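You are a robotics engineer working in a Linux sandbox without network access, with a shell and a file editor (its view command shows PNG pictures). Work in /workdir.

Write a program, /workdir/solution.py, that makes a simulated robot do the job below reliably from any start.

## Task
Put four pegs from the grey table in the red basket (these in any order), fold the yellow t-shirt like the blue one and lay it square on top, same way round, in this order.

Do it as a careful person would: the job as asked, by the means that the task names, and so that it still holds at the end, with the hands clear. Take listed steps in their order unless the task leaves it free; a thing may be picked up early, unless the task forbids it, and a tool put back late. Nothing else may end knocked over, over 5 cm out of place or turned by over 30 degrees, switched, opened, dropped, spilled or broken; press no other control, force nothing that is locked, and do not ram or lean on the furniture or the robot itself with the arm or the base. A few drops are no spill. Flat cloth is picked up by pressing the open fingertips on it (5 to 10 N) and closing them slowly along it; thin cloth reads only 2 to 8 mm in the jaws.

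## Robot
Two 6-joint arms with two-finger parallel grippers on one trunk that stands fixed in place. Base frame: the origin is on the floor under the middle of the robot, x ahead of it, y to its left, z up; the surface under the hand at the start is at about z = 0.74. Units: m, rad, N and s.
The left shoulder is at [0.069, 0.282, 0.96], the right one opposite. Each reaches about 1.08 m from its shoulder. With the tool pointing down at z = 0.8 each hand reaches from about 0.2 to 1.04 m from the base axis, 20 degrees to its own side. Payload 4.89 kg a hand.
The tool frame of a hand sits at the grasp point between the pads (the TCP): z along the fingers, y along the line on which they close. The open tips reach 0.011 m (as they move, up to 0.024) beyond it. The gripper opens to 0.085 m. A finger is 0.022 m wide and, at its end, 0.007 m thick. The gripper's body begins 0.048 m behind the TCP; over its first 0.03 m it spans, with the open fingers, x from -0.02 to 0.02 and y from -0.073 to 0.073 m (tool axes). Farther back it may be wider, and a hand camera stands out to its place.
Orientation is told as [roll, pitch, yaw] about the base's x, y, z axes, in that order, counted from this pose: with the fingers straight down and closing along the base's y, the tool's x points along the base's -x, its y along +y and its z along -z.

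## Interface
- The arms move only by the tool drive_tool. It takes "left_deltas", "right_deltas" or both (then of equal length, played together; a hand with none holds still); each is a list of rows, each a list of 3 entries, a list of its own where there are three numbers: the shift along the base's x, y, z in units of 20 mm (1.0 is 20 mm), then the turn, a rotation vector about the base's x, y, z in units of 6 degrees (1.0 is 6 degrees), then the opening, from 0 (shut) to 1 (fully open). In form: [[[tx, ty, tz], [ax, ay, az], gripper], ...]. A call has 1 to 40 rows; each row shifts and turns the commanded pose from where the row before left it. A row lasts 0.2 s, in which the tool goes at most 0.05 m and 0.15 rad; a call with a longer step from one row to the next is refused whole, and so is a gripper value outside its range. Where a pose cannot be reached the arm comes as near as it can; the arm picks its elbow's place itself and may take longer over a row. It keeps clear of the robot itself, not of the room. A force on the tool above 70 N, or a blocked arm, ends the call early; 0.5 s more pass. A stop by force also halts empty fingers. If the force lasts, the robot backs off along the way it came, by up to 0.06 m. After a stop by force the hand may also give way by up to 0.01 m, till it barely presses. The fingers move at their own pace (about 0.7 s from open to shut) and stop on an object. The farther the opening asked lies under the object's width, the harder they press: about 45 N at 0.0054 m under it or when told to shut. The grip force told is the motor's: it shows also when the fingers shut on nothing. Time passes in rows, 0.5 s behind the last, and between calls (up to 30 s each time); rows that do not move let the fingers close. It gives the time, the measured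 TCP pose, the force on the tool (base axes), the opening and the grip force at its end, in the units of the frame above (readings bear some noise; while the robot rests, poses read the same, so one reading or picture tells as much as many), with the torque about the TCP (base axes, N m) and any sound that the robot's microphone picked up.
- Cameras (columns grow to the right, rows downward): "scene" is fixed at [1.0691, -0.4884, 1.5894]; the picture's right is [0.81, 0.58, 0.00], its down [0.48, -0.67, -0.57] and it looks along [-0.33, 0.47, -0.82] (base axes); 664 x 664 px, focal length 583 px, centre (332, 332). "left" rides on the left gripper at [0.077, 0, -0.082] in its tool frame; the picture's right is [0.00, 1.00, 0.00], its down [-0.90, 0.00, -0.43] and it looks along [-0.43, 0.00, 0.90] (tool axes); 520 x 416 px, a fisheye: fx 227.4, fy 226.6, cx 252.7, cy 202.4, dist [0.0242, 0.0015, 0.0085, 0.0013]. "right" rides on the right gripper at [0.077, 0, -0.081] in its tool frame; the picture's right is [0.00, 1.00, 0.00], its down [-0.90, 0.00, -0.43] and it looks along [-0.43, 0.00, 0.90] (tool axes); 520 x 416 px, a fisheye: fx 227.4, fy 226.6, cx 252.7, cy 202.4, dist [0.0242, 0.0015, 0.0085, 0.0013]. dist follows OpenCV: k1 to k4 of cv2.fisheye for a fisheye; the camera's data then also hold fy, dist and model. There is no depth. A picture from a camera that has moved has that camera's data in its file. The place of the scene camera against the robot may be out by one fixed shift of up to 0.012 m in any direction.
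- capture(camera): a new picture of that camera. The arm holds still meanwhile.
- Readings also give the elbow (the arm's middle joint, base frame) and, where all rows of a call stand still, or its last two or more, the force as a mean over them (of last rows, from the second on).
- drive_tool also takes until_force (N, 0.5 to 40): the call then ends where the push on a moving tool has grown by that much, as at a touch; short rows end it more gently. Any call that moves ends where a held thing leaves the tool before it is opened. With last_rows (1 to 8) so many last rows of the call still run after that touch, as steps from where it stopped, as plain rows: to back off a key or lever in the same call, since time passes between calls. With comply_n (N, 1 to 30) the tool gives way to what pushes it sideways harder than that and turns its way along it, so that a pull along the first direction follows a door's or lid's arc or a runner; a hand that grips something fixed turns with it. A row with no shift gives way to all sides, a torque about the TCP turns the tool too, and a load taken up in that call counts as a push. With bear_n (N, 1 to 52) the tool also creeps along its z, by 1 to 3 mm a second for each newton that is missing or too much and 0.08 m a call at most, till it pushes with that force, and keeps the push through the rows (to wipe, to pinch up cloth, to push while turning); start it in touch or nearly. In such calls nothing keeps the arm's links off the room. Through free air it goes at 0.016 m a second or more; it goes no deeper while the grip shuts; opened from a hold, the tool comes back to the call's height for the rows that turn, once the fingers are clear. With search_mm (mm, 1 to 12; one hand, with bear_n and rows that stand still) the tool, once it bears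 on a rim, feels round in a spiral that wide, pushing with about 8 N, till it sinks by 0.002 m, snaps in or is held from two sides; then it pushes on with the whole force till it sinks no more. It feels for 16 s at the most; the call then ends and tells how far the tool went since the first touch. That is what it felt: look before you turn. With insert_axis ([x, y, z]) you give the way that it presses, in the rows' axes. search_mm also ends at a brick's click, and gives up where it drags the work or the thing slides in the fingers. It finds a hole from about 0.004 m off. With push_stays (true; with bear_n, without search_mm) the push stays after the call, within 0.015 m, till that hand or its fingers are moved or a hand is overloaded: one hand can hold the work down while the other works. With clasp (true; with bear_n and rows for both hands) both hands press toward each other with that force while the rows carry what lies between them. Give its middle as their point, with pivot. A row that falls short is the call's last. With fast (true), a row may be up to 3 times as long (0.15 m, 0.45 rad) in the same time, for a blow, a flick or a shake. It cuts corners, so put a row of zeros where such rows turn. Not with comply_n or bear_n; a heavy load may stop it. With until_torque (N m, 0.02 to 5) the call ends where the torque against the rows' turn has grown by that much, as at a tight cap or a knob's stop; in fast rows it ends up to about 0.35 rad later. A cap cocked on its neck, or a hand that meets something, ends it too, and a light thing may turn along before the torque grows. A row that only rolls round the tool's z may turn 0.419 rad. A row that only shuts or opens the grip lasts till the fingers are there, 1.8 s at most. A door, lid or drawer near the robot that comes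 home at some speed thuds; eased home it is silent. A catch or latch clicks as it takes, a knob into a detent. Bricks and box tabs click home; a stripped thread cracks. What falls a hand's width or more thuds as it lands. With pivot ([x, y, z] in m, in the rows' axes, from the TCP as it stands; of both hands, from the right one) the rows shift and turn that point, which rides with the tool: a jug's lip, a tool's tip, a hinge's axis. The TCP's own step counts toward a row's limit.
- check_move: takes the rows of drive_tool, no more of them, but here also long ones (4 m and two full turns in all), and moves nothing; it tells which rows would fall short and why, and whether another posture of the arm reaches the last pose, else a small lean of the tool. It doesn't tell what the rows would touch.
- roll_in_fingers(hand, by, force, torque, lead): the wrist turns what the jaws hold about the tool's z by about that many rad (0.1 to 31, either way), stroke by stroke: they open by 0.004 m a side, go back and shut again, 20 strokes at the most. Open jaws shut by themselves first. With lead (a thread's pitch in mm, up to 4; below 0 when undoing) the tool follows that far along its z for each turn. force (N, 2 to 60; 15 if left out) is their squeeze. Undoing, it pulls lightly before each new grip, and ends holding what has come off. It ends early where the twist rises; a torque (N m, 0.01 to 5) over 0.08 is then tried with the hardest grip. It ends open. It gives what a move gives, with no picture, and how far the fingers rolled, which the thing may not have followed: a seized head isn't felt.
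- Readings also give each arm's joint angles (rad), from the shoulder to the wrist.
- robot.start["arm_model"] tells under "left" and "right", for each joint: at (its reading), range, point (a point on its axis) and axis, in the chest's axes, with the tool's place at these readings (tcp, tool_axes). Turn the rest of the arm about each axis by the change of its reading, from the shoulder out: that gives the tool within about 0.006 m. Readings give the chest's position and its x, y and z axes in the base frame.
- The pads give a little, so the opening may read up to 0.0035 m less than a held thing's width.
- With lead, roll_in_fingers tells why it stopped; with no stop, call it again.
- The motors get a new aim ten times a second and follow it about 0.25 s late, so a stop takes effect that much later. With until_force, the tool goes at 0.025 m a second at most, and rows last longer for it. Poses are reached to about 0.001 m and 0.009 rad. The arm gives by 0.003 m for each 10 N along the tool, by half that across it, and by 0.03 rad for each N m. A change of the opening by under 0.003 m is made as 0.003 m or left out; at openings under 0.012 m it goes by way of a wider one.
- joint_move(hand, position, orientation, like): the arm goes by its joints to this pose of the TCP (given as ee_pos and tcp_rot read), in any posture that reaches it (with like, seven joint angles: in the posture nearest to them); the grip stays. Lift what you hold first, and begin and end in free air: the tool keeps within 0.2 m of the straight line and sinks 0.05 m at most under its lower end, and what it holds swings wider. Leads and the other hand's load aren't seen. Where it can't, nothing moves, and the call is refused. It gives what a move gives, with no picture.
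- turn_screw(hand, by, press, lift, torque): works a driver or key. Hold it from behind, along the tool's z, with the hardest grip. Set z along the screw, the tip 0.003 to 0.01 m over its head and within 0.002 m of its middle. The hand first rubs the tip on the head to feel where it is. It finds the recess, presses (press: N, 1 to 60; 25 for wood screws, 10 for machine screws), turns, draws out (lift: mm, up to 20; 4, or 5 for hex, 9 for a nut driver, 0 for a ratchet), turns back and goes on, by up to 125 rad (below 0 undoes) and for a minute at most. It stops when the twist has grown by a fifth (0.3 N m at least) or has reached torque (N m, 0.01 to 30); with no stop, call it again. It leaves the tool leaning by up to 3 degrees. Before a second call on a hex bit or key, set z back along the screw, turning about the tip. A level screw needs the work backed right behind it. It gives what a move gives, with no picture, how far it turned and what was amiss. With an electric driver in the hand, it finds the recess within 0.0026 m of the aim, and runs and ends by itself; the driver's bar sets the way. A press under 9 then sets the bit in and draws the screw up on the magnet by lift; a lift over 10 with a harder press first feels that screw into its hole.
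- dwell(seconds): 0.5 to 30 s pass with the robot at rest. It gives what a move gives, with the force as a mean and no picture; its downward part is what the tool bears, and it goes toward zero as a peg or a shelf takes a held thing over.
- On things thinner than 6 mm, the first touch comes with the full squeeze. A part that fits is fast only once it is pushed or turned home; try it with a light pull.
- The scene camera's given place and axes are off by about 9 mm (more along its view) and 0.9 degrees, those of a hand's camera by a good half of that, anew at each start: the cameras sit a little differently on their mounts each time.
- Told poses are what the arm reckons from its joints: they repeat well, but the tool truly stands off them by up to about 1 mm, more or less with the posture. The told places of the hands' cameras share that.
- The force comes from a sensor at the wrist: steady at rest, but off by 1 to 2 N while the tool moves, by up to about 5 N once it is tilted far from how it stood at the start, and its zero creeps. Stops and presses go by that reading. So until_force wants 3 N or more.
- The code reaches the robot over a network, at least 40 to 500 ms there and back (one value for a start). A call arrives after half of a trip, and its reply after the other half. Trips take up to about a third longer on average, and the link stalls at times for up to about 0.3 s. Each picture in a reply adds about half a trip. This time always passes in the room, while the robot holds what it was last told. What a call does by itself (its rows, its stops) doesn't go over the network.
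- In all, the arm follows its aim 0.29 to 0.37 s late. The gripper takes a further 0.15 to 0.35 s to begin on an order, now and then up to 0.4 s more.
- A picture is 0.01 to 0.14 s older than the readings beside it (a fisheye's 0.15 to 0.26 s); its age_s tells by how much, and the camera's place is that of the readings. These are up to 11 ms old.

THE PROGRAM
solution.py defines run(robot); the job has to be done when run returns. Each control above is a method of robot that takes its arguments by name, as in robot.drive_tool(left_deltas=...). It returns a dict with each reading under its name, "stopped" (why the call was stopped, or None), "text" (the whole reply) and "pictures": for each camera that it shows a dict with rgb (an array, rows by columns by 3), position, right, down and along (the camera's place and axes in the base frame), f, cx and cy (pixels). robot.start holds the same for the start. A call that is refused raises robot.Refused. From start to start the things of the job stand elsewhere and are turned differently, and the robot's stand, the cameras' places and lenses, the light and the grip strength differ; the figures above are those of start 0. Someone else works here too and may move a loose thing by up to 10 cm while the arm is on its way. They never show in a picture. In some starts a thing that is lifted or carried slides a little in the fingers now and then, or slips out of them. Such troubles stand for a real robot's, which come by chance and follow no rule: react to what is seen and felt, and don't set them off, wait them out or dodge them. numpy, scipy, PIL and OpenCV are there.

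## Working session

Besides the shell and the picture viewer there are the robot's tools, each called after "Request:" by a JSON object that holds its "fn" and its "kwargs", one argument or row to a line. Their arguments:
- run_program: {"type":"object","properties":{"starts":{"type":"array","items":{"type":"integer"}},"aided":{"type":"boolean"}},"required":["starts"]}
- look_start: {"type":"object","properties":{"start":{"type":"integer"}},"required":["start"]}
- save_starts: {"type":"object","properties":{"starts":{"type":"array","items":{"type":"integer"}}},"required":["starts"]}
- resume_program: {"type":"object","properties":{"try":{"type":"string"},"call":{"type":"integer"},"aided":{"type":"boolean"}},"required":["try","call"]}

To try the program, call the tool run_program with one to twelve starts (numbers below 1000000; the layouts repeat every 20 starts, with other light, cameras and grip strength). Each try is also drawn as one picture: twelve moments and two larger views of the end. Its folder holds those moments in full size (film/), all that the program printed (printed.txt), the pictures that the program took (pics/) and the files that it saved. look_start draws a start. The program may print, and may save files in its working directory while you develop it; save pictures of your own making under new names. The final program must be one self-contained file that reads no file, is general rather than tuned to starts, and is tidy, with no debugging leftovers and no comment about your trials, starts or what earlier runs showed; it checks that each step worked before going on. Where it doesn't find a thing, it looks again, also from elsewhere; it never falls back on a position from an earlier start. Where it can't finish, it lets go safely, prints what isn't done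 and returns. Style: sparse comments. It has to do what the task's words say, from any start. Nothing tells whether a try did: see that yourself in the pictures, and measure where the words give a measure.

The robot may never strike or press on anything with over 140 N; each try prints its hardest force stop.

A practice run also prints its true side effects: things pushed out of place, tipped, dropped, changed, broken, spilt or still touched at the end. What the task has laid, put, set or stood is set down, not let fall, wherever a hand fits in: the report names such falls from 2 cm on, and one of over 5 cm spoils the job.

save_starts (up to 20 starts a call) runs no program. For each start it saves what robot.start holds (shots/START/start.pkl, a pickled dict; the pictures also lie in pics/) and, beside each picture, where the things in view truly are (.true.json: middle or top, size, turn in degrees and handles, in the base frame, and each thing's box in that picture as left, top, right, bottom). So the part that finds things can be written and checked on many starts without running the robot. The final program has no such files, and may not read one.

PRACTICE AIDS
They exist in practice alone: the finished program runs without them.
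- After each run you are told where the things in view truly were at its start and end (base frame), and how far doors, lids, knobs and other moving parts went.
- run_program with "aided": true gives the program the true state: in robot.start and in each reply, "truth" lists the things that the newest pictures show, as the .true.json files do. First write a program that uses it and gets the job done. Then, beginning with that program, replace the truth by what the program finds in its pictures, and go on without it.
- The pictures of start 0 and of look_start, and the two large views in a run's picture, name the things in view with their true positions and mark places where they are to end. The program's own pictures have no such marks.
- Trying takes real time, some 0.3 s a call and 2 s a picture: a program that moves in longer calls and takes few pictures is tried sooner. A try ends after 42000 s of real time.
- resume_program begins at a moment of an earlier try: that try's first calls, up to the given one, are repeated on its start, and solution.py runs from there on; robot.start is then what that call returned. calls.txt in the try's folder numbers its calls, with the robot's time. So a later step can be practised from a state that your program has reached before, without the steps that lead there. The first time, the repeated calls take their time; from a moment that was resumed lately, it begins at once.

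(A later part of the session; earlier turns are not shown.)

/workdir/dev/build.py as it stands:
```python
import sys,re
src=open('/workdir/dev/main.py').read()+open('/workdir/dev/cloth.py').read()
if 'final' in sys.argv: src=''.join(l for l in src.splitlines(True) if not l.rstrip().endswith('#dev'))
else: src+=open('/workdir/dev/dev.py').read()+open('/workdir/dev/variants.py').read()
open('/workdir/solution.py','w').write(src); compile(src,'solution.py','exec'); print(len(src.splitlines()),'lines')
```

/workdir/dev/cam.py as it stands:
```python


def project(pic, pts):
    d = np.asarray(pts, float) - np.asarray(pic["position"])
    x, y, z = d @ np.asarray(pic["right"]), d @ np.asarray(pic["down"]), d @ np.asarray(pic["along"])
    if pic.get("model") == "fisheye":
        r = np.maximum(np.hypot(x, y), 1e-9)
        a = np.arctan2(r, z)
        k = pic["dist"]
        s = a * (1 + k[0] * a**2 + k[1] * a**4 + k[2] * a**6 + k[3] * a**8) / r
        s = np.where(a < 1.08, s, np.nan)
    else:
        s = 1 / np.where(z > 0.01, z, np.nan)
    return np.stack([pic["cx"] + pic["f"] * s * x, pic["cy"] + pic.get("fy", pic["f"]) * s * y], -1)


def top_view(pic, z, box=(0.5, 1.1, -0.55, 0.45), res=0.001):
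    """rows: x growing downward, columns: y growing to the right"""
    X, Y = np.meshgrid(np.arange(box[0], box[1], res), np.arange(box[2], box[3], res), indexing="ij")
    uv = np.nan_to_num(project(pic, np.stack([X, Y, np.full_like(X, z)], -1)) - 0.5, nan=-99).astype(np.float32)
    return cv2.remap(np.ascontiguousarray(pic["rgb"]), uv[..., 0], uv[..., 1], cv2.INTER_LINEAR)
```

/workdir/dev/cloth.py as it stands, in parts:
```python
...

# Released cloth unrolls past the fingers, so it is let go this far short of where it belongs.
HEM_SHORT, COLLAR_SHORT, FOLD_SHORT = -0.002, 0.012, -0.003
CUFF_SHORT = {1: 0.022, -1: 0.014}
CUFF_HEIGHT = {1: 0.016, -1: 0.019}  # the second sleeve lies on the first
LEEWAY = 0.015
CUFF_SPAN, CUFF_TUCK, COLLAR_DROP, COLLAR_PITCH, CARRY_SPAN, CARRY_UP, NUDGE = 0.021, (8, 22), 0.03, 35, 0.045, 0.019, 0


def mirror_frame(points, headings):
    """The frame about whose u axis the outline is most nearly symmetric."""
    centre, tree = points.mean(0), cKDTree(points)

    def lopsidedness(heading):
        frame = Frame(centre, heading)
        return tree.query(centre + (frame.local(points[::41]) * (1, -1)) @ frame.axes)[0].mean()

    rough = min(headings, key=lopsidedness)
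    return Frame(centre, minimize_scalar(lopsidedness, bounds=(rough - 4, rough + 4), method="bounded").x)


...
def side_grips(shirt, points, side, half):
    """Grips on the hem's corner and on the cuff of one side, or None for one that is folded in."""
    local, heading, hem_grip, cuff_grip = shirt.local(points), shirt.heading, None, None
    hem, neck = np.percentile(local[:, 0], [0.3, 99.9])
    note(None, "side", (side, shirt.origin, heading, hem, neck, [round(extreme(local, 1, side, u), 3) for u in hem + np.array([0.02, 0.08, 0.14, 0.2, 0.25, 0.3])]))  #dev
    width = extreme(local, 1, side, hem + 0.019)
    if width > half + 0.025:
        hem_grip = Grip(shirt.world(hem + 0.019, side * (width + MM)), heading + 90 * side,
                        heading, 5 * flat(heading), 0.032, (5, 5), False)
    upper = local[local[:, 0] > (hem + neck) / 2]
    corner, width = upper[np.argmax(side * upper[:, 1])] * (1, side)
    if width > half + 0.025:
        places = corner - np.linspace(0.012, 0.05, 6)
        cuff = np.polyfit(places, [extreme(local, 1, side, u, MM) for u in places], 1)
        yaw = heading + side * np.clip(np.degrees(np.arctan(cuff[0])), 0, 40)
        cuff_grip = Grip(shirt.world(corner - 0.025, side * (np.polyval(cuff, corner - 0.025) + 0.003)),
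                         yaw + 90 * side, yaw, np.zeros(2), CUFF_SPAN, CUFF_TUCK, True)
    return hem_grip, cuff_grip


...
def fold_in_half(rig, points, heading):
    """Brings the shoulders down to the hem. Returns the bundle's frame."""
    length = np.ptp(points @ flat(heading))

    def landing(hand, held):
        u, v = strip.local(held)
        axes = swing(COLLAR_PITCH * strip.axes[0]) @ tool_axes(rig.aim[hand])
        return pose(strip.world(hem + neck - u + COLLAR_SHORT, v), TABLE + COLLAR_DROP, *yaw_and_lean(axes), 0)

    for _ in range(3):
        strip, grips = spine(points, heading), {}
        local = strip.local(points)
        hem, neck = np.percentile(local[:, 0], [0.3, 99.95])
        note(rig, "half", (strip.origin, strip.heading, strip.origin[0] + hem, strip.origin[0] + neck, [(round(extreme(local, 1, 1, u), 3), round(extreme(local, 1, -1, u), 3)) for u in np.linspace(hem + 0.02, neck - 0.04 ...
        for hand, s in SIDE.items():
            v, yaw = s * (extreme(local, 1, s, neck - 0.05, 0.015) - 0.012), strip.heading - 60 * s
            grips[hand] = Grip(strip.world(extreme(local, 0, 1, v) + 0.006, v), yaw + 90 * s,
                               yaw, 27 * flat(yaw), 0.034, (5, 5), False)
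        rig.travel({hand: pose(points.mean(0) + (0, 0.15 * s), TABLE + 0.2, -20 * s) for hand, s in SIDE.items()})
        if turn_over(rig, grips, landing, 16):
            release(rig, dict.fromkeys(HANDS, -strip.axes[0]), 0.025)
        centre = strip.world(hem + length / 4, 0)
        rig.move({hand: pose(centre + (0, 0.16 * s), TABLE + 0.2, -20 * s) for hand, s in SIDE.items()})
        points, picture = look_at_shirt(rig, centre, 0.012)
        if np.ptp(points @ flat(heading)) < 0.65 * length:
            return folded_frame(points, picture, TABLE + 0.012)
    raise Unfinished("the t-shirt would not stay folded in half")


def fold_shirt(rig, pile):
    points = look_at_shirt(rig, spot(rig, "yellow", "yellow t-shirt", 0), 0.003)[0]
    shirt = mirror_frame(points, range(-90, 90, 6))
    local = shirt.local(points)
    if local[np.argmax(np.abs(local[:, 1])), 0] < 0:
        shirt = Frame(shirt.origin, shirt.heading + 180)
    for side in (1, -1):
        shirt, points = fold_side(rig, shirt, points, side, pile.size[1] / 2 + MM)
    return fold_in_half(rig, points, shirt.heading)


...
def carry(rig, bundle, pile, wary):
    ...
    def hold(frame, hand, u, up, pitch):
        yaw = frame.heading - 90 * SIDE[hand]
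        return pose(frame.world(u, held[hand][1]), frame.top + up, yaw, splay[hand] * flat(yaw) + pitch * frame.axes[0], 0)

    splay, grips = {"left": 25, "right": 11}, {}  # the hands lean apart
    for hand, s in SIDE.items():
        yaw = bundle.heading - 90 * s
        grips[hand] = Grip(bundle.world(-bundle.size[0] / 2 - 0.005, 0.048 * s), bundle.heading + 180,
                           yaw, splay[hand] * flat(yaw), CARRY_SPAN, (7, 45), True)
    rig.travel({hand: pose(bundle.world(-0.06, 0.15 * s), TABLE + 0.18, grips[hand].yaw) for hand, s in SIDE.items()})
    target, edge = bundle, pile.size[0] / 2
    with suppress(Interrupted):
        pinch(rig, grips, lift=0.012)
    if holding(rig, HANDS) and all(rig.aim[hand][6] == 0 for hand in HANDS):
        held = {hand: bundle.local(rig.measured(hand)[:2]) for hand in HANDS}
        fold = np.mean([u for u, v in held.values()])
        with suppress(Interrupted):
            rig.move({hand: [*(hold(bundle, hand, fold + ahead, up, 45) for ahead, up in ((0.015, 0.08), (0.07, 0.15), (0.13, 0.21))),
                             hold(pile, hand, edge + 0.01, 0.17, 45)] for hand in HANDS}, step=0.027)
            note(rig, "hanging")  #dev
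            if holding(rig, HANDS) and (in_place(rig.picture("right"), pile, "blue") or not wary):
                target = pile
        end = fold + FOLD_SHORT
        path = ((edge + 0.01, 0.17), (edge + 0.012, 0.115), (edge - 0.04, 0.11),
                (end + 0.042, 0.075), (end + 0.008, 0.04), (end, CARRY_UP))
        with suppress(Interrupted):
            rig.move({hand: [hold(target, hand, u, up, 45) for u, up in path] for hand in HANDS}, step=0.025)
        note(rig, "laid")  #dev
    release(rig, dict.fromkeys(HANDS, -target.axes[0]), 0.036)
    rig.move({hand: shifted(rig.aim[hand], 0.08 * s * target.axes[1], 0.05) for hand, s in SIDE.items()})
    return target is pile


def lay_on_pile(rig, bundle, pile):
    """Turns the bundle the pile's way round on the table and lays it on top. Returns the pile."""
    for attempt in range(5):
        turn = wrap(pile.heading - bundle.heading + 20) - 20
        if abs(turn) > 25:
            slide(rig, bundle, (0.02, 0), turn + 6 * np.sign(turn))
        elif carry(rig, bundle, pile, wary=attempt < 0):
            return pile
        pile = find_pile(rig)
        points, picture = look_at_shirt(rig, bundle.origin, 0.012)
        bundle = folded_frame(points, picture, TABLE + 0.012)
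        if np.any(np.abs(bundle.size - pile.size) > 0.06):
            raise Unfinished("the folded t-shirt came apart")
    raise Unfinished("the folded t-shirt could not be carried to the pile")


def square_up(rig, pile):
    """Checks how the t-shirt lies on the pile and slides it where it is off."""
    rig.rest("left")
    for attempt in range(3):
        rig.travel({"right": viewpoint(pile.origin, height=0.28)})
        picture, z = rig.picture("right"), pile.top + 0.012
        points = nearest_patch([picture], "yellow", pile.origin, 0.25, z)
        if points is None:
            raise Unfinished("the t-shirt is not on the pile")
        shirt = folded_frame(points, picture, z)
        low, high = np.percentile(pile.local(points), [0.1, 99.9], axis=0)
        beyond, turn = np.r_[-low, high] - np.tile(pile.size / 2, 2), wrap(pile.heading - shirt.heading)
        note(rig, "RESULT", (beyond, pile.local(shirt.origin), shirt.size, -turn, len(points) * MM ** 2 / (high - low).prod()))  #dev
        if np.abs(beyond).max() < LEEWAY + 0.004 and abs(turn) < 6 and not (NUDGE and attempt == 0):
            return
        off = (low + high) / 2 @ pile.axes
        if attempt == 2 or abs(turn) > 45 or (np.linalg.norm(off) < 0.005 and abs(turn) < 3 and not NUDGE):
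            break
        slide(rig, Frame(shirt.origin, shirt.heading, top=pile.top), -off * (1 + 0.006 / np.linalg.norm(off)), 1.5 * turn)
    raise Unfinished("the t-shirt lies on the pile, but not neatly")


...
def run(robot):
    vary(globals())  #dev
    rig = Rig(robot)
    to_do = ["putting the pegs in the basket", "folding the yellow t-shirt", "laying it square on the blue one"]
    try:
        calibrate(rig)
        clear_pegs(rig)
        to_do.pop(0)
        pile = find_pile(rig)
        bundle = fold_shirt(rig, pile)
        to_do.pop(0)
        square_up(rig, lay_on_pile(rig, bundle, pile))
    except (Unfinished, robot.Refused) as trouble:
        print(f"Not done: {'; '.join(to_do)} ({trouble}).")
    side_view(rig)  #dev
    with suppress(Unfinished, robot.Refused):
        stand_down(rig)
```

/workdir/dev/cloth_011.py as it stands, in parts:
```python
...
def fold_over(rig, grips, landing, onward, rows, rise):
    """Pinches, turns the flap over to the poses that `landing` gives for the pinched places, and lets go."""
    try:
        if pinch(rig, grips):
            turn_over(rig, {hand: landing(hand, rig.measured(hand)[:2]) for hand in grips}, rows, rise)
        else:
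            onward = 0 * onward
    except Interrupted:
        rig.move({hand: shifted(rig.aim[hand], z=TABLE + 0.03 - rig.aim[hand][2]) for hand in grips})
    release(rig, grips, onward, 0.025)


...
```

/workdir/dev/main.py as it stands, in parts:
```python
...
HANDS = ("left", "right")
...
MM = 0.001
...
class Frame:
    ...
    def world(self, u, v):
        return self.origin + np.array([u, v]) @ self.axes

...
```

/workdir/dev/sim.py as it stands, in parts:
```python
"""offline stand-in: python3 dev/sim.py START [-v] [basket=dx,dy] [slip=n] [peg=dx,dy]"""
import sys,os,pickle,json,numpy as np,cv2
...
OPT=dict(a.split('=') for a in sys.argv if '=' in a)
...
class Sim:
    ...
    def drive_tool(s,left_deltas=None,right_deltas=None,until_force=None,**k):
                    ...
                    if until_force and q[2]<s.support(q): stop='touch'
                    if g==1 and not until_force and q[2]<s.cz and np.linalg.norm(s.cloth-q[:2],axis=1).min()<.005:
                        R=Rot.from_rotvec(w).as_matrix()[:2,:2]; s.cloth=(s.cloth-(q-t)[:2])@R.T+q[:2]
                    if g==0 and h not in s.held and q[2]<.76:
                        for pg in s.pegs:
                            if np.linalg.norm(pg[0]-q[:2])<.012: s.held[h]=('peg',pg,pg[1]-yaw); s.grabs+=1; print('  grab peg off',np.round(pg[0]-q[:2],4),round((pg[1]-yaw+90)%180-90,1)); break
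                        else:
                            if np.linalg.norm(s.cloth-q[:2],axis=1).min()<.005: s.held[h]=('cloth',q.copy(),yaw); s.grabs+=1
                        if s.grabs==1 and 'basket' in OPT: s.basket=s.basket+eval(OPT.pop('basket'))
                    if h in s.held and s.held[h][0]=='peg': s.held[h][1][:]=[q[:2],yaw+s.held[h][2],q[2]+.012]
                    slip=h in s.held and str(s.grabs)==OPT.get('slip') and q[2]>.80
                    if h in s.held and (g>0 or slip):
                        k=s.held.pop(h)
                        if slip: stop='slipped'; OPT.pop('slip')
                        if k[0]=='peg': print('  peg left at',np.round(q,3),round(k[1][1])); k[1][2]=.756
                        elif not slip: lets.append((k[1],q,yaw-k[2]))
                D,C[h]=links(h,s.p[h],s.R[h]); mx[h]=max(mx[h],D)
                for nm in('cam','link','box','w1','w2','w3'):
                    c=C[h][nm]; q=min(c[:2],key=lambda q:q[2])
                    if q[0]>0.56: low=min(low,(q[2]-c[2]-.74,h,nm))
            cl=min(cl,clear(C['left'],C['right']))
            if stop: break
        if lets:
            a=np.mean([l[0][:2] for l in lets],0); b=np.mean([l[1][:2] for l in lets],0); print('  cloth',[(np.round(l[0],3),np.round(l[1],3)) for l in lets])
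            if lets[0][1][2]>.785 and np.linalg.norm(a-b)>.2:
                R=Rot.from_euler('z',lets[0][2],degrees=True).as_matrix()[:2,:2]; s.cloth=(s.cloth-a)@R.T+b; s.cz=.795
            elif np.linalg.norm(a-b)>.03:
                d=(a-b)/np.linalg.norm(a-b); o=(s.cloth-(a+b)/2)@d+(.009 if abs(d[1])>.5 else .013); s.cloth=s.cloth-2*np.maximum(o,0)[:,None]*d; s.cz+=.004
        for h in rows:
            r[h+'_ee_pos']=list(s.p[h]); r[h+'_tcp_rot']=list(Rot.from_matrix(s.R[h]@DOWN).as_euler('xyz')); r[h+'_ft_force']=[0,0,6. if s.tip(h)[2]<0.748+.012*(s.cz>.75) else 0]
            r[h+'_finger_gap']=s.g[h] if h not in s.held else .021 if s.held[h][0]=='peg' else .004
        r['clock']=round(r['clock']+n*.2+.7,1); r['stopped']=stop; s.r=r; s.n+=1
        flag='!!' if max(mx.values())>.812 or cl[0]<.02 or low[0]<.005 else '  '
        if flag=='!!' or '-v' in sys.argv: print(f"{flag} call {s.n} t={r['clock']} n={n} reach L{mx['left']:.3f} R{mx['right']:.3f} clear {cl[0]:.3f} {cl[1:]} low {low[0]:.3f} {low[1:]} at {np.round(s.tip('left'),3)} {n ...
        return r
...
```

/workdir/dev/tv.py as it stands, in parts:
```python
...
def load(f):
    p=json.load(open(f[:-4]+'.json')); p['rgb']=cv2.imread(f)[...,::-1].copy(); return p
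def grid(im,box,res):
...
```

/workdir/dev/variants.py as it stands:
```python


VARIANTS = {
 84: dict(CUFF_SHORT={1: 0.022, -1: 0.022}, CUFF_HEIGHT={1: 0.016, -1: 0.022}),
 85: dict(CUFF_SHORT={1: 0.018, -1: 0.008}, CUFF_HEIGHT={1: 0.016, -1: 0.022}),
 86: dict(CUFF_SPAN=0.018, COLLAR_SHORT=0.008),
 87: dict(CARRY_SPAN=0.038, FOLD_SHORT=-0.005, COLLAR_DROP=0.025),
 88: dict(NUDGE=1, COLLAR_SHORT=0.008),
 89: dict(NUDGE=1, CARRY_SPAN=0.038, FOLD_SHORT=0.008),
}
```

View /workdir/pics/a.png

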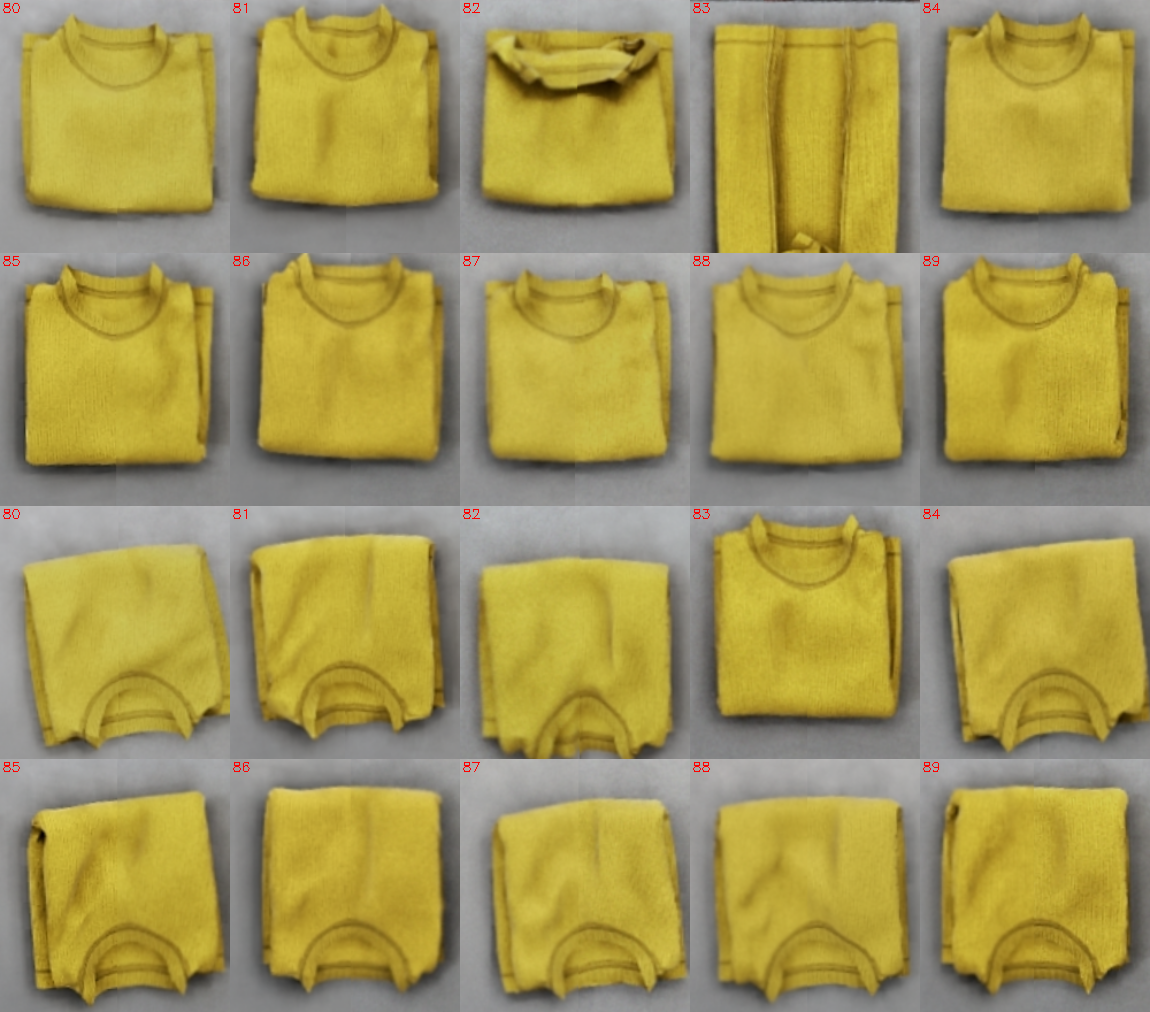

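```bash
cd /workdir && grep -E "side|pinched|turned|odd" runs/012_start83/log.txt | cut -c8-210; echo; for s in 80 81 82 83 84 85 86 87 88 89; do echo "$s $(grep -A12 -E '\] half' runs/012_start$s/log.txt | grep -E 'pinched|turned' | sed 's/.*|//' | cut -c8-| tr '\n' ' ')"; done; grep -B2 -A2 odd runs/012_start82/log.txt | cut -c8-210;  K=0.9 PER=5 python3 dev/stage.py 012 80,81,82,83,84,85,86,87,88,89 2
```

```text
side: (1, ([ 0.8093, -0.0493]), -0.0684, -0.1781, 0.1707, [0.135, 0.135, 0.135, 0.179, 0.21, 0.164]) | 
pinched: {'right': 4.5, 'left': 32.0} | 254.9 l[0.8818 0.1423 0.7474] g0.0021 F-0.2 r[0.6495 0.0557 0.7457] g0.0038 F0.0
turned: | 258.0 l[ 0.8819 -0.0524 0.7856] g0.0018 F1.2 r[ 0.6501 -0.0012 0.7565] g0.0028 F0.1
side: (1, ([ 0.8075, -0.0471]), -0.0164, -0.1772, 0.1707, [0.078, 0.079, 0.079, 0.077, 0.074, 0.072]) | 
side: (-1, ([ 0.8075, -0.0471]), -0.0164, -0.1772, 0.1707, [0.134, 0.134, 0.135, 0.181, 0.212, 0.159]) | 
pinched: {'left': 41.1, 'right': 25.3} | 294.6 l[ 0.6481 -0.1511 0.7475] g0.0028 F-0.1 r[ 0.8725 -0.2344 0.7422] g0.0021 F1.3
turned: | 297.7 l[ 0.6487 -0.0961 0.7562] g0.0028 F-0.1 r[ 0.8726 -0.0405 0.7856] g0.0018 F0.4
side: (-1, ([ 0.8072, -0.0466]), -0.2168, -0.1788, 0.1699, [0.082, 0.082, 0.082, 0.08, 0.079, 0.078]) | 
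pinched: {'left': 40.9, 'right': 40.6} | 329.2 l[ 0.9475 -0.0039 0.7476] g0.0024 F4.8 r[ 0.9463 -0.0977 0.7474] g0.0024 F2.0
turned: | 333.3 l[ 0.6718 -0.0014 0.7676] g0.0024 F0.7 r[ 0.672 -0.0942 0.7697] g0.0024 F0.7
pinched: {'left': 14.0, 'right': 17.9} | 401.0 l[ 6.796e-01 -3.000e-04 7.580e-01] g0.0073 F-1.0 r[ 0.684 -0.0952 0.7565] g0.0080 F0.0

80 l[ 0.9487 -0.0031 0.7485] g0.0036 F1.3 r[ 0.9463 -0.1025 0.7488] g0.0043 F5.5 l[0.6734 0.0013 0.7693] g0.0036 F-1.7 r[ 0.6733 -0.0975 0.7687] g0.0040 F3.5 
81 l[ 0.9432 -0.0017 0.748 ] g0.0030 F6.2 r[ 0.9422 -0.0969 0.7477] g0.0057 F4.1 l[ 0.6697 -0.0017 0.7664] g0.0027 F0.0 r[ 0.671 -0.0949 0.7675] g0.0034 F1.0 
82 l[0.9456 0.0043 0.7477] g0.0029 F5.5 r[ 0.9456 -0.1015 0.7477] g0.0029 F4.6 l[0.674 0.0041 0.767 ] g0.0029 F1.2 r[ 0.6752 -0.1012 0.7672] g0.0029 F-0.6 
83 l[ 0.9475 -0.0039 0.7476] g0.0024 F4.8 r[ 0.9463 -0.0977 0.7474] g0.0024 F2.0 l[ 0.6718 -0.0014 0.7676] g0.0024 F0.7 r[ 0.672 -0.0942 0.7697] g0.0024 F0.7 
84 l[ 0.946 -0.0016 0.7481] g0.0045 F5.3 r[ 0.941 -0.1035 0.7478] g0.0039 F6.6 l[0.6705 0.0041 0.767 ] g0.0039 F-0.2 r[ 0.6719 -0.0981 0.7678] g0.0036 F3.0 
85 l[ 0.9501 -0.0029 0.7479] g0.0027 F5.9 r[ 0.9482 -0.098 0.7475] g0.0027 F4.4 l[ 0.6692 -0.0015 0.7659] g0.0027 F1.1 r[ 0.6718 -0.0958 0.7665] g0.0027 F1.1 
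86 l[ 0.9468 -0.0022 0.7477] g0.0044 F4.8 r[ 0.9452 -0.0973 0.748 ] g0.0029 F4.4 l[0.6675 0.0029 0.7678] g0.0029 F1.2 r[ 0.6649 -0.0928 0.7671] g0.0029 F-0.5 
87 l[ 0.943 -0.0014 0.7492] g0.0029 F0.8 r[ 0.9431 -0.0958 0.7547] g0.0019 F-1.0 l[ 0.6712 -0.0038 0.7659] g0.0029 F1.2 r[ 0.6729 -0.0977 0.7662] g0.0019 F-1.7 
88 l[0.9467 0.0031 0.748 ] g0.0045 F6.5 r[ 0.9496 -0.0968 0.7476] g0.0027 F6.6 l[6.705e-01 3.000e-04 7.658e-01] g0.0027 F1.4 r[ 0.6698 -0.0991 0.7667] g0.0027 F-0.2 
89 l[ 9.450e-01 -5.000e-04 7.477e-01] g0.0028 F4.7 r[ 0.9451 -0.1012 0.748 ] g0.0048 F5.4 l[ 0.6704 -0.001 0.7666] g0.0028 F0.9 r[ 0.6709 -0.1005 0.7668] g0.0028 F0.6 
alibrated: (0.0009, {'left': ([ 0.0041, 0.0002, 0.0018, 0.0078, -0.0063, 0.0106]), 'right': ([-0.0054, 0.0006, -0.0021, 0.0113, 0.005 , -0.0039])}) | 14.1 l[0.8041 0.0915 0.96 ] g0.0852 F-0.6 r[ 0.8047 -
ed: (([0.7265, 0.2698]), ([0.7264, 0.2698]), 4.4846, ([0.1188, 0.1479]), ([0.1184, 0.147 ]), 0.7883) | 25.2 l[0.7958 0.2178 0.9799] g0.0852 F-0.1 r[ 0.5793 -0.4809 1.0006] g0.0852 F0.0
odd: {'left hand out of reach, approached as far as the arm can': 'row 13 (row 13: joint 3 at its end (1 is at the shoulder); short by 0.005 m and 0.0 rad)'} | 33.0 l[0.954 0.2595 0.8757] g0.0593 F-0.7 r
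peg: (([0.9657, 0.2601]), -3.0129, ([0.0845, 0.0228])) | 33.0 l[0.954 0.2595 0.8757] g0.0593 F-0.7 r[ 0.5797 -0.4805 1.0005] g0.0852 F0.4
touch: True | 39.3 l[0.9651 0.26 0.7407] g0.0365 F0.8 r[ 0.5796 -0.4806 1.0006] g0.0852 F0.1
```

View /workdir/pics/a.png

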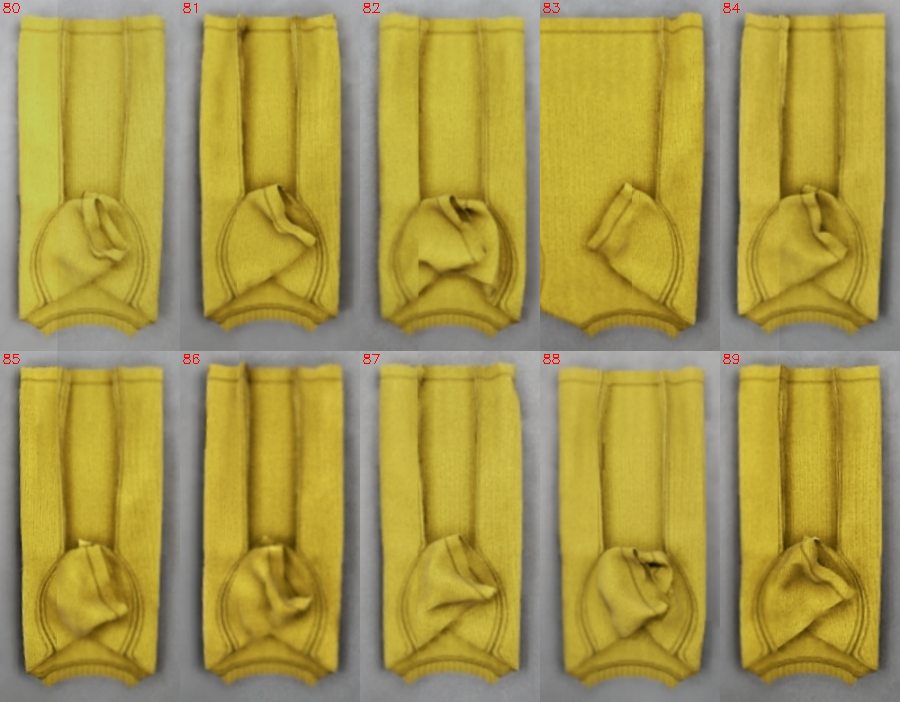

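```bash
cd /workdir && PER=4 H=300 python3 dev/res.py 012 88,89 all && cp pics/a.png pics/b.png && PER=1 H=300 python3 dev/res.py 010 41 && python3 - <<'E'
import sys; sys.argv=['x']
exec(open('/workdir/dev/tv.py').read().split("if __name__")[0])
import glob,json
fs=[f for f in sorted(glob.glob('runs/012_start88/pics/*right.png')) if np.linalg.norm(np.array(json.load(open(f[:-4]+'.json'))['position'])-(.717,-.367,1.072))<.04]
box=(.6,.84,-.49,-.25); res=.24/300; im=grid(top_view(load(fs[-1]),.775,box,res),box,res)[...,::-1]
a=np.hstack([im,cv2.imread('pics/a.png')]); b=cv2.imread('pics/b.png'); cv2.imwrite('pics/a.png',np.vstack([b,np.pad(a,((0,0),(0,b.shape[1]-a.shape[1]),(0,0)))]))
E
grep -n "" runs/012_start82/calls.txt | awk -F: '{print $2":"$3}' | cut -c1-110 | sed -n '155,176p'; grep turned runs/012_start82/log.txt | cut -c1-40
```

```text
155 226.6 s drive_tool:
156 227.5 s drive_tool:
157 228.4 s drive_tool:
158 229.4 s drive_tool:
159 231.9 s drive_tool:
160 234.9 s drive_tool:
161 237.4 s drive_tool:
162 240.1 s drive_tool:
163 241.7 s drive_tool:
164 244.2 s drive_tool:
165 246.4 s drive_tool:
166 250.2 s drive_tool:
167 250.2 s capture:
168 250.3 s capture:
169 255.0 s drive_tool:
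170 255.0 s check_move:
171 255.1 s check_move:
172 257.8 s drive_tool:
173 259.8 s drive_tool:
174 260.7 s drive_tool:
175 263.7 s drive_tool:
176 267.6 s drive_tool:
[1525] turned: | 198.9 l[ 0.8766 -0.0463
[2473] turned: | 234.9 l[ 0.6487 -0.1003
[3189] turned: | 267.6 l[0.674 0.0041 0.
```

View /workdir/pics/a.png

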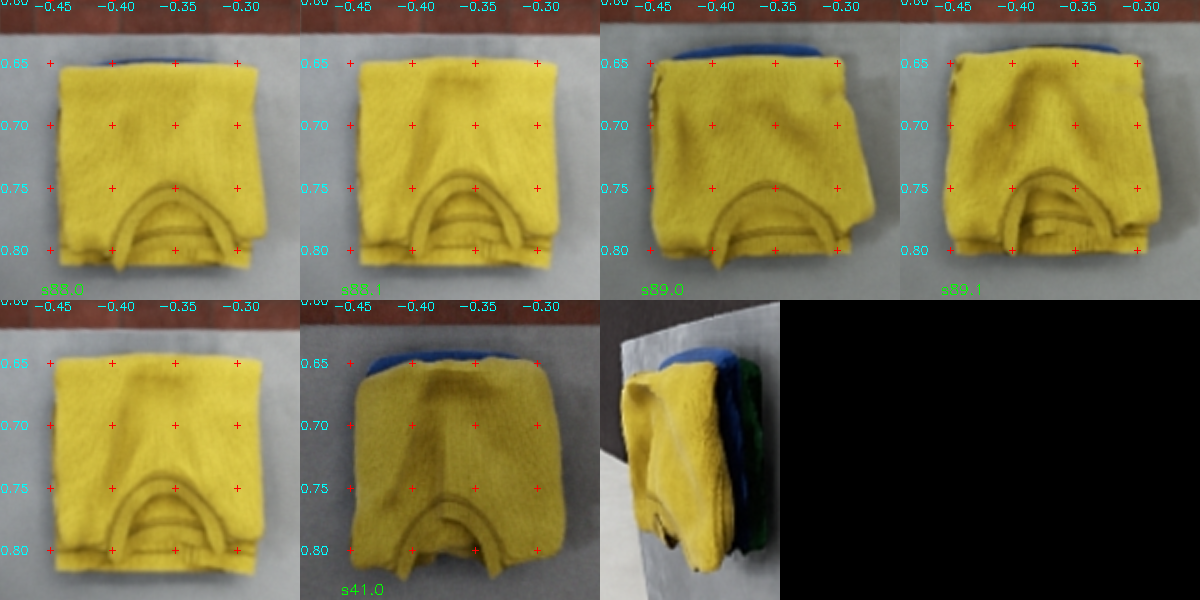

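```bash
cd /workdir && python3 - <<'E'
import sys; sys.argv=['x']
exec(open('/workdir/dev/tv.py').read().split("if __name__")[0])
import glob,json
T=[]
for s in (88,84):
    fs=[f for f in sorted(glob.glob(f'runs/012_start{s}/pics/*right.png')) if np.linalg.norm(np.array(json.load(open(f[:-4]+'.json'))['position'])-(.717,-.367,1.072))<.03]
    box=(.6,.84,-.49,-.25); res=.24/360; im=top_view(load(fs[-1]),.775,box,res); im=(255*(im/255.)**.6).astype(np.uint8); T.append(grid(im,box,res)[...,::-1])
cv2.imwrite('pics/a.png',np.hstack(T))
E
```

```text
Traceback (most recent call last):
  File "<stdin>", line 7, in <module>
IndexError: list index out of range
```

View /workdir/pics/a.png

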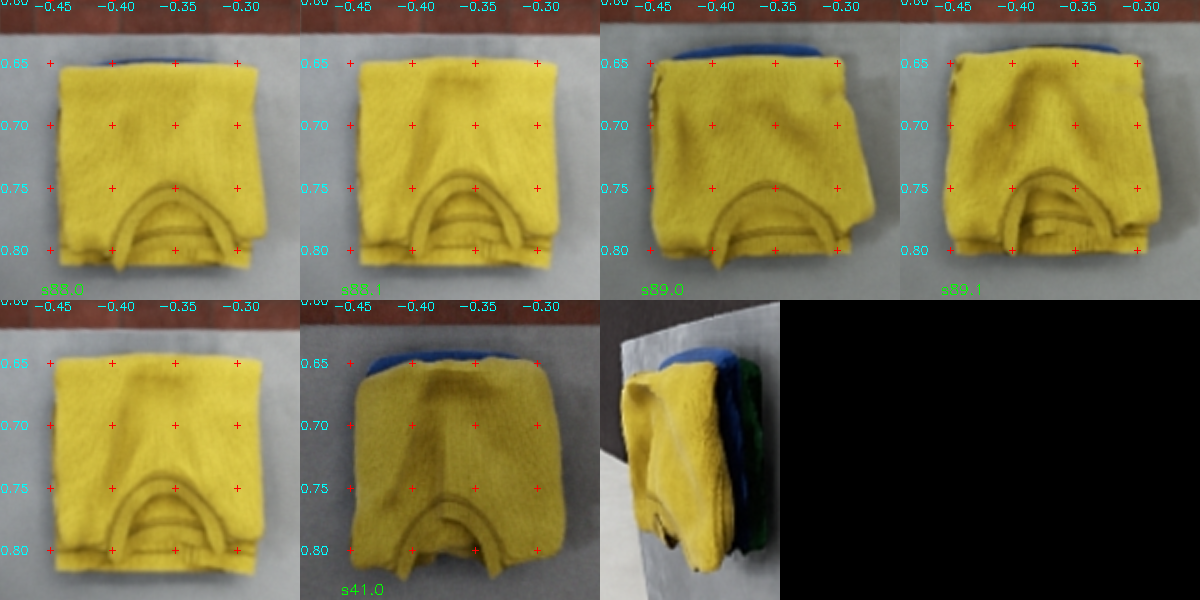

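```bash
cd /workdir && python3 - <<'E'
import sys; sys.argv=['x']
exec(open('/workdir/dev/tv.py').read().split("if __name__")[0])
import glob,json
T=[]
for s in (88,84):
    fs=[f for f in sorted(glob.glob(f'runs/012_start{s}/pics/*right.png')) if (lambda p:abs(p[0]-.717)<.03 and abs(p[1]+.367)<.07 and 1.06<p[2]<1.085)(json.load(open(f[:-4]+'.json'))['position'])]
    box=(.6,.84,-.49,-.25); res=.24/360; im=top_view(load(fs[-1]),.775,box,res); im=(255*(im/255.)**.6).astype(np.uint8); T.append(grid(im,box,res)[...,::-1])
cv2.imwrite('pics/c.png',np.hstack(T))
E
```

```text
(no output)
```

View /workdir/pics/c.png

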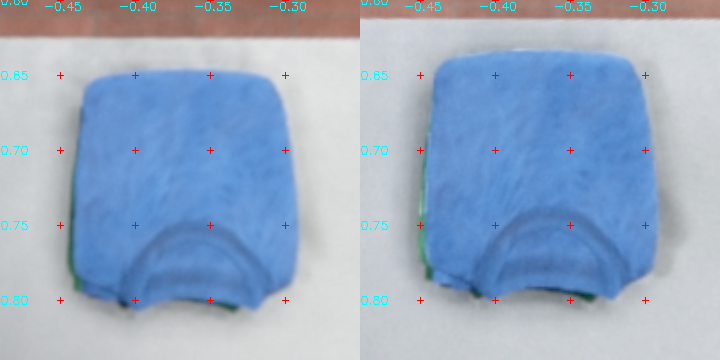

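```bash
cd /workdir && python3 - <<'E'
s=open('dev/cloth.py').read()
old=s[s.index('# Released cloth unrolls'):s.index('def mirror_frame')]
s=s.replace(old,'''# Released cloth unrolls past the fingers, so it is let go this far short of where it belongs.
HEM_SHORT, COLLAR_SHORT, FOLD_SHORT = -0.002, 0.008, -0.003
CUFF_SHORT = {1: 0.022, -1: 0.014}  # by side: the second sleeve comes to lie on the first
CUFF_HEIGHT = {1: 0.016, -1: 0.022}
COLLAR_ASIDE = 0.006  # the upper half settles toward the side that was folded last
COLLAR_DRAW, CARRY_SPAN, CARRY_TUCK = 1.0, 0.045, (7, 45)


''')
s=s.replace("CUFF_SPAN, CUFF_TUCK, True","0.021, (8, 22), True").replace("COLLAR_PITCH *","35 *").replace("TABLE + COLLAR_DROP","TABLE + 0.03").replace("(end, CARRY_UP)","(end, 0.019)")
s=s.replace("strip.world(hem + neck - u + COLLAR_SHORT, v)","strip.world(hem + neck - u + COLLAR_SHORT, v + COLLAR_ASIDE)")
s=s.replace("dict.fromkeys(HANDS, -strip.axes[0])","dict.fromkeys(HANDS, -COLLAR_DRAW * strip.axes[0])")
s=s.replace("CARRY_SPAN, (7, 45), True","CARRY_SPAN, CARRY_TUCK, True")
s=s.replace("pile.size[1] / 2 + MM)","pile.size[1] / 2 - MM)").replace("wary=attempt < 0","wary=attempt < 3")
s=s.replace("if np.abs(beyond).max() < LEEWAY + 0.004 and abs(turn) < 6 and not (NUDGE and attempt == 0):","if beyond.max() < 0.016 and beyond.min() > -0.016 and abs(turn) < 5:")
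s=s.replace(" and abs(turn) < 3 and not NUDGE)"," and abs(turn) < 3)")
s=s.replace("beyond.max() < 0.016 and beyond.min() > -0.016","np.abs(beyond).max() < 0.016")
s=s.replace("except (Unfinished, robot.Refused) as trouble:","except (Unfinished, robot.Refused, ValueError, IndexError) as trouble:")
open('dev/cloth.py','w').write(s)
open('dev/variants.py','w').write('''

VARIANTS = {
 95: dict(COLLAR_DRAW=1.4, COLLAR_SHORT=0.011),
 96: dict(COLLAR_DRAW=1.4, COLLAR_SHORT=0.011),
 97: dict(COLLAR_DRAW=1.4),
 98: dict(COLLAR_DRAW=1.4, CARRY_SPAN=0.052, FOLD_SHORT=0.0),
 99: dict(COLLAR_DRAW=1.4, CARRY_SPAN=0.052, FOLD_SHORT=0.0),
}
''')
m=open('dev/sim.py').read()
m=m.replace("and q[2]>.80\n","and q[2]>(.80 if s.held[h][0]=='peg' or s.grabs>10 else .765)\n")
m=m.replace("if s.grabs==1 and 'basket' in OPT:","if s.grabs==12 and 'pile' in OPT: s.pile=s.pile+eval(OPT.pop('pile'))\n                        if s.grabs==1 and 'basket' in OPT:")
m=m.replace("            elif np.linalg.norm(a-b)>.03:","            elif np.linalg.norm(a-b)>.045:")
open('dev/sim.py','w').write(m)
E
python3 dev/build.py; i=0; for o in "variant=90" "variant=98" "variant=1 slip=2" "variant=2 slip=6" "variant=3 slip=10" "variant=4 slip=12" "variant=5 pile=0.03,0.07" "variant=6 basket=0.05,0.08 blind=1"; do i=$((i+1)); (echo "== $o"; python3 dev/sim.py $((110+i)) $o 2>&1 | grep -v -E "grab|peg left|cloth \[|'left': array|reach L0.81" | cut -c1-170; v=${o%% *}; grep -E "odd|RESULT|in place: \('blue" /tmp/start${v#*=}/log.txt | grep -v "'touch'" | sed 's/|.*//' | cut -c8-130) > /tmp/simo$i.txt & done; wait; cat /tmp/simo?.txt
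```

```text
1053 lines
== variant=90
clock 406.5 calls 209
n place: ('blue', 13663, 0) 
ESULT: (([ 0.0071, -0.0079, 0.0015, -0.0079]), ([-0.0037, 0.0001]), ([0.184 , 0.1468]), -0.0493, 0.9740) 
== variant=98
clock 354.9 calls 171
n place: ('blue', 12353, 0) 
ESULT: (([ 0.0044, -0.0073, 0.0049, -0.0083]), ([-0.0011, -0. ]), ([0.1835, 0.1452]), -0.3091, 0.9669) 
== variant=1 slip=2
clock 393.6 calls 198
dd: {'stopped': 'slipped'} 
n place: ('blue', 12964, 0) 
ESULT: (([ 0.0072, -0.0077, 0.0019, -0.0081]), ([-0.0038, -0.0001]), ([0.1835, 0.1458]), 0.2057, 0.9722) 
== variant=2 slip=6
clock 384.7 calls 183
dd: {'stopped': 'slipped'} 
dd MISSED: 
n place: ('blue', 13056, 0) 
ESULT: (([ 0.007 , -0.0074, 0.0017, -0.0079]), ([-0.0038, 0. ]), ([0.1832, 0.1467]), -0.3011, 0.9675) 
== variant=3 slip=10
!! call 172 t=321.2 n=9 reach L0.827 R0.799 clear 0.072 ('fing', 'fing') low 0.058 ('left', 'cam') at [0.981 0.008 0.836] [ 0.98  -0.106  0.836]
clock 437.4 calls 220
dd: {'stopped': 'slipped'} 
dd MISSED: 
n place: ('blue', 12937, 0) 
ESULT: (([ 0.0073, -0.0075, 0.0007, -0.0081]), ([-0.0045, -0.0002]), ([0.1828, 0.1461]), 0.0822, 0.9722) 
== variant=4 slip=12
clock 448.8 calls 226
dd LEANING MORE: left 
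dd: {'stopped': 'slipped'} 
n place: ('blue', 12583, 0) 
ESULT: (([ 0.0064, -0.0076, 0.0019, -0.0075]), ([-0.0033, 0.0001]), ([0.1828, 0.1464]), 0.0578, 0.9696) 
== variant=5 pile=0.03,0.07
clock 404.5 calls 193
n place: ('blue', 4780, 6444) 
n place: ('blue', 13124, 0) 
ESULT: (([ 0.0063, -0.0075, 0.0028, -0.0078]), ([-0.0028, -0.0001]), ([0.1843, 0.1467]), -0.0561, 0.9701) 
== variant=6 basket=0.05,0.08 blind=1
clock 461.8 calls 236
n place: ('blue', 12568, 0) 
ESULT: (([ 0.0072, -0.0074, 0.001 , -0.0073]), ([-0.0039, 0.0001]), ([0.1833, 0.1469]), -0.0759, 0.9684) 
```

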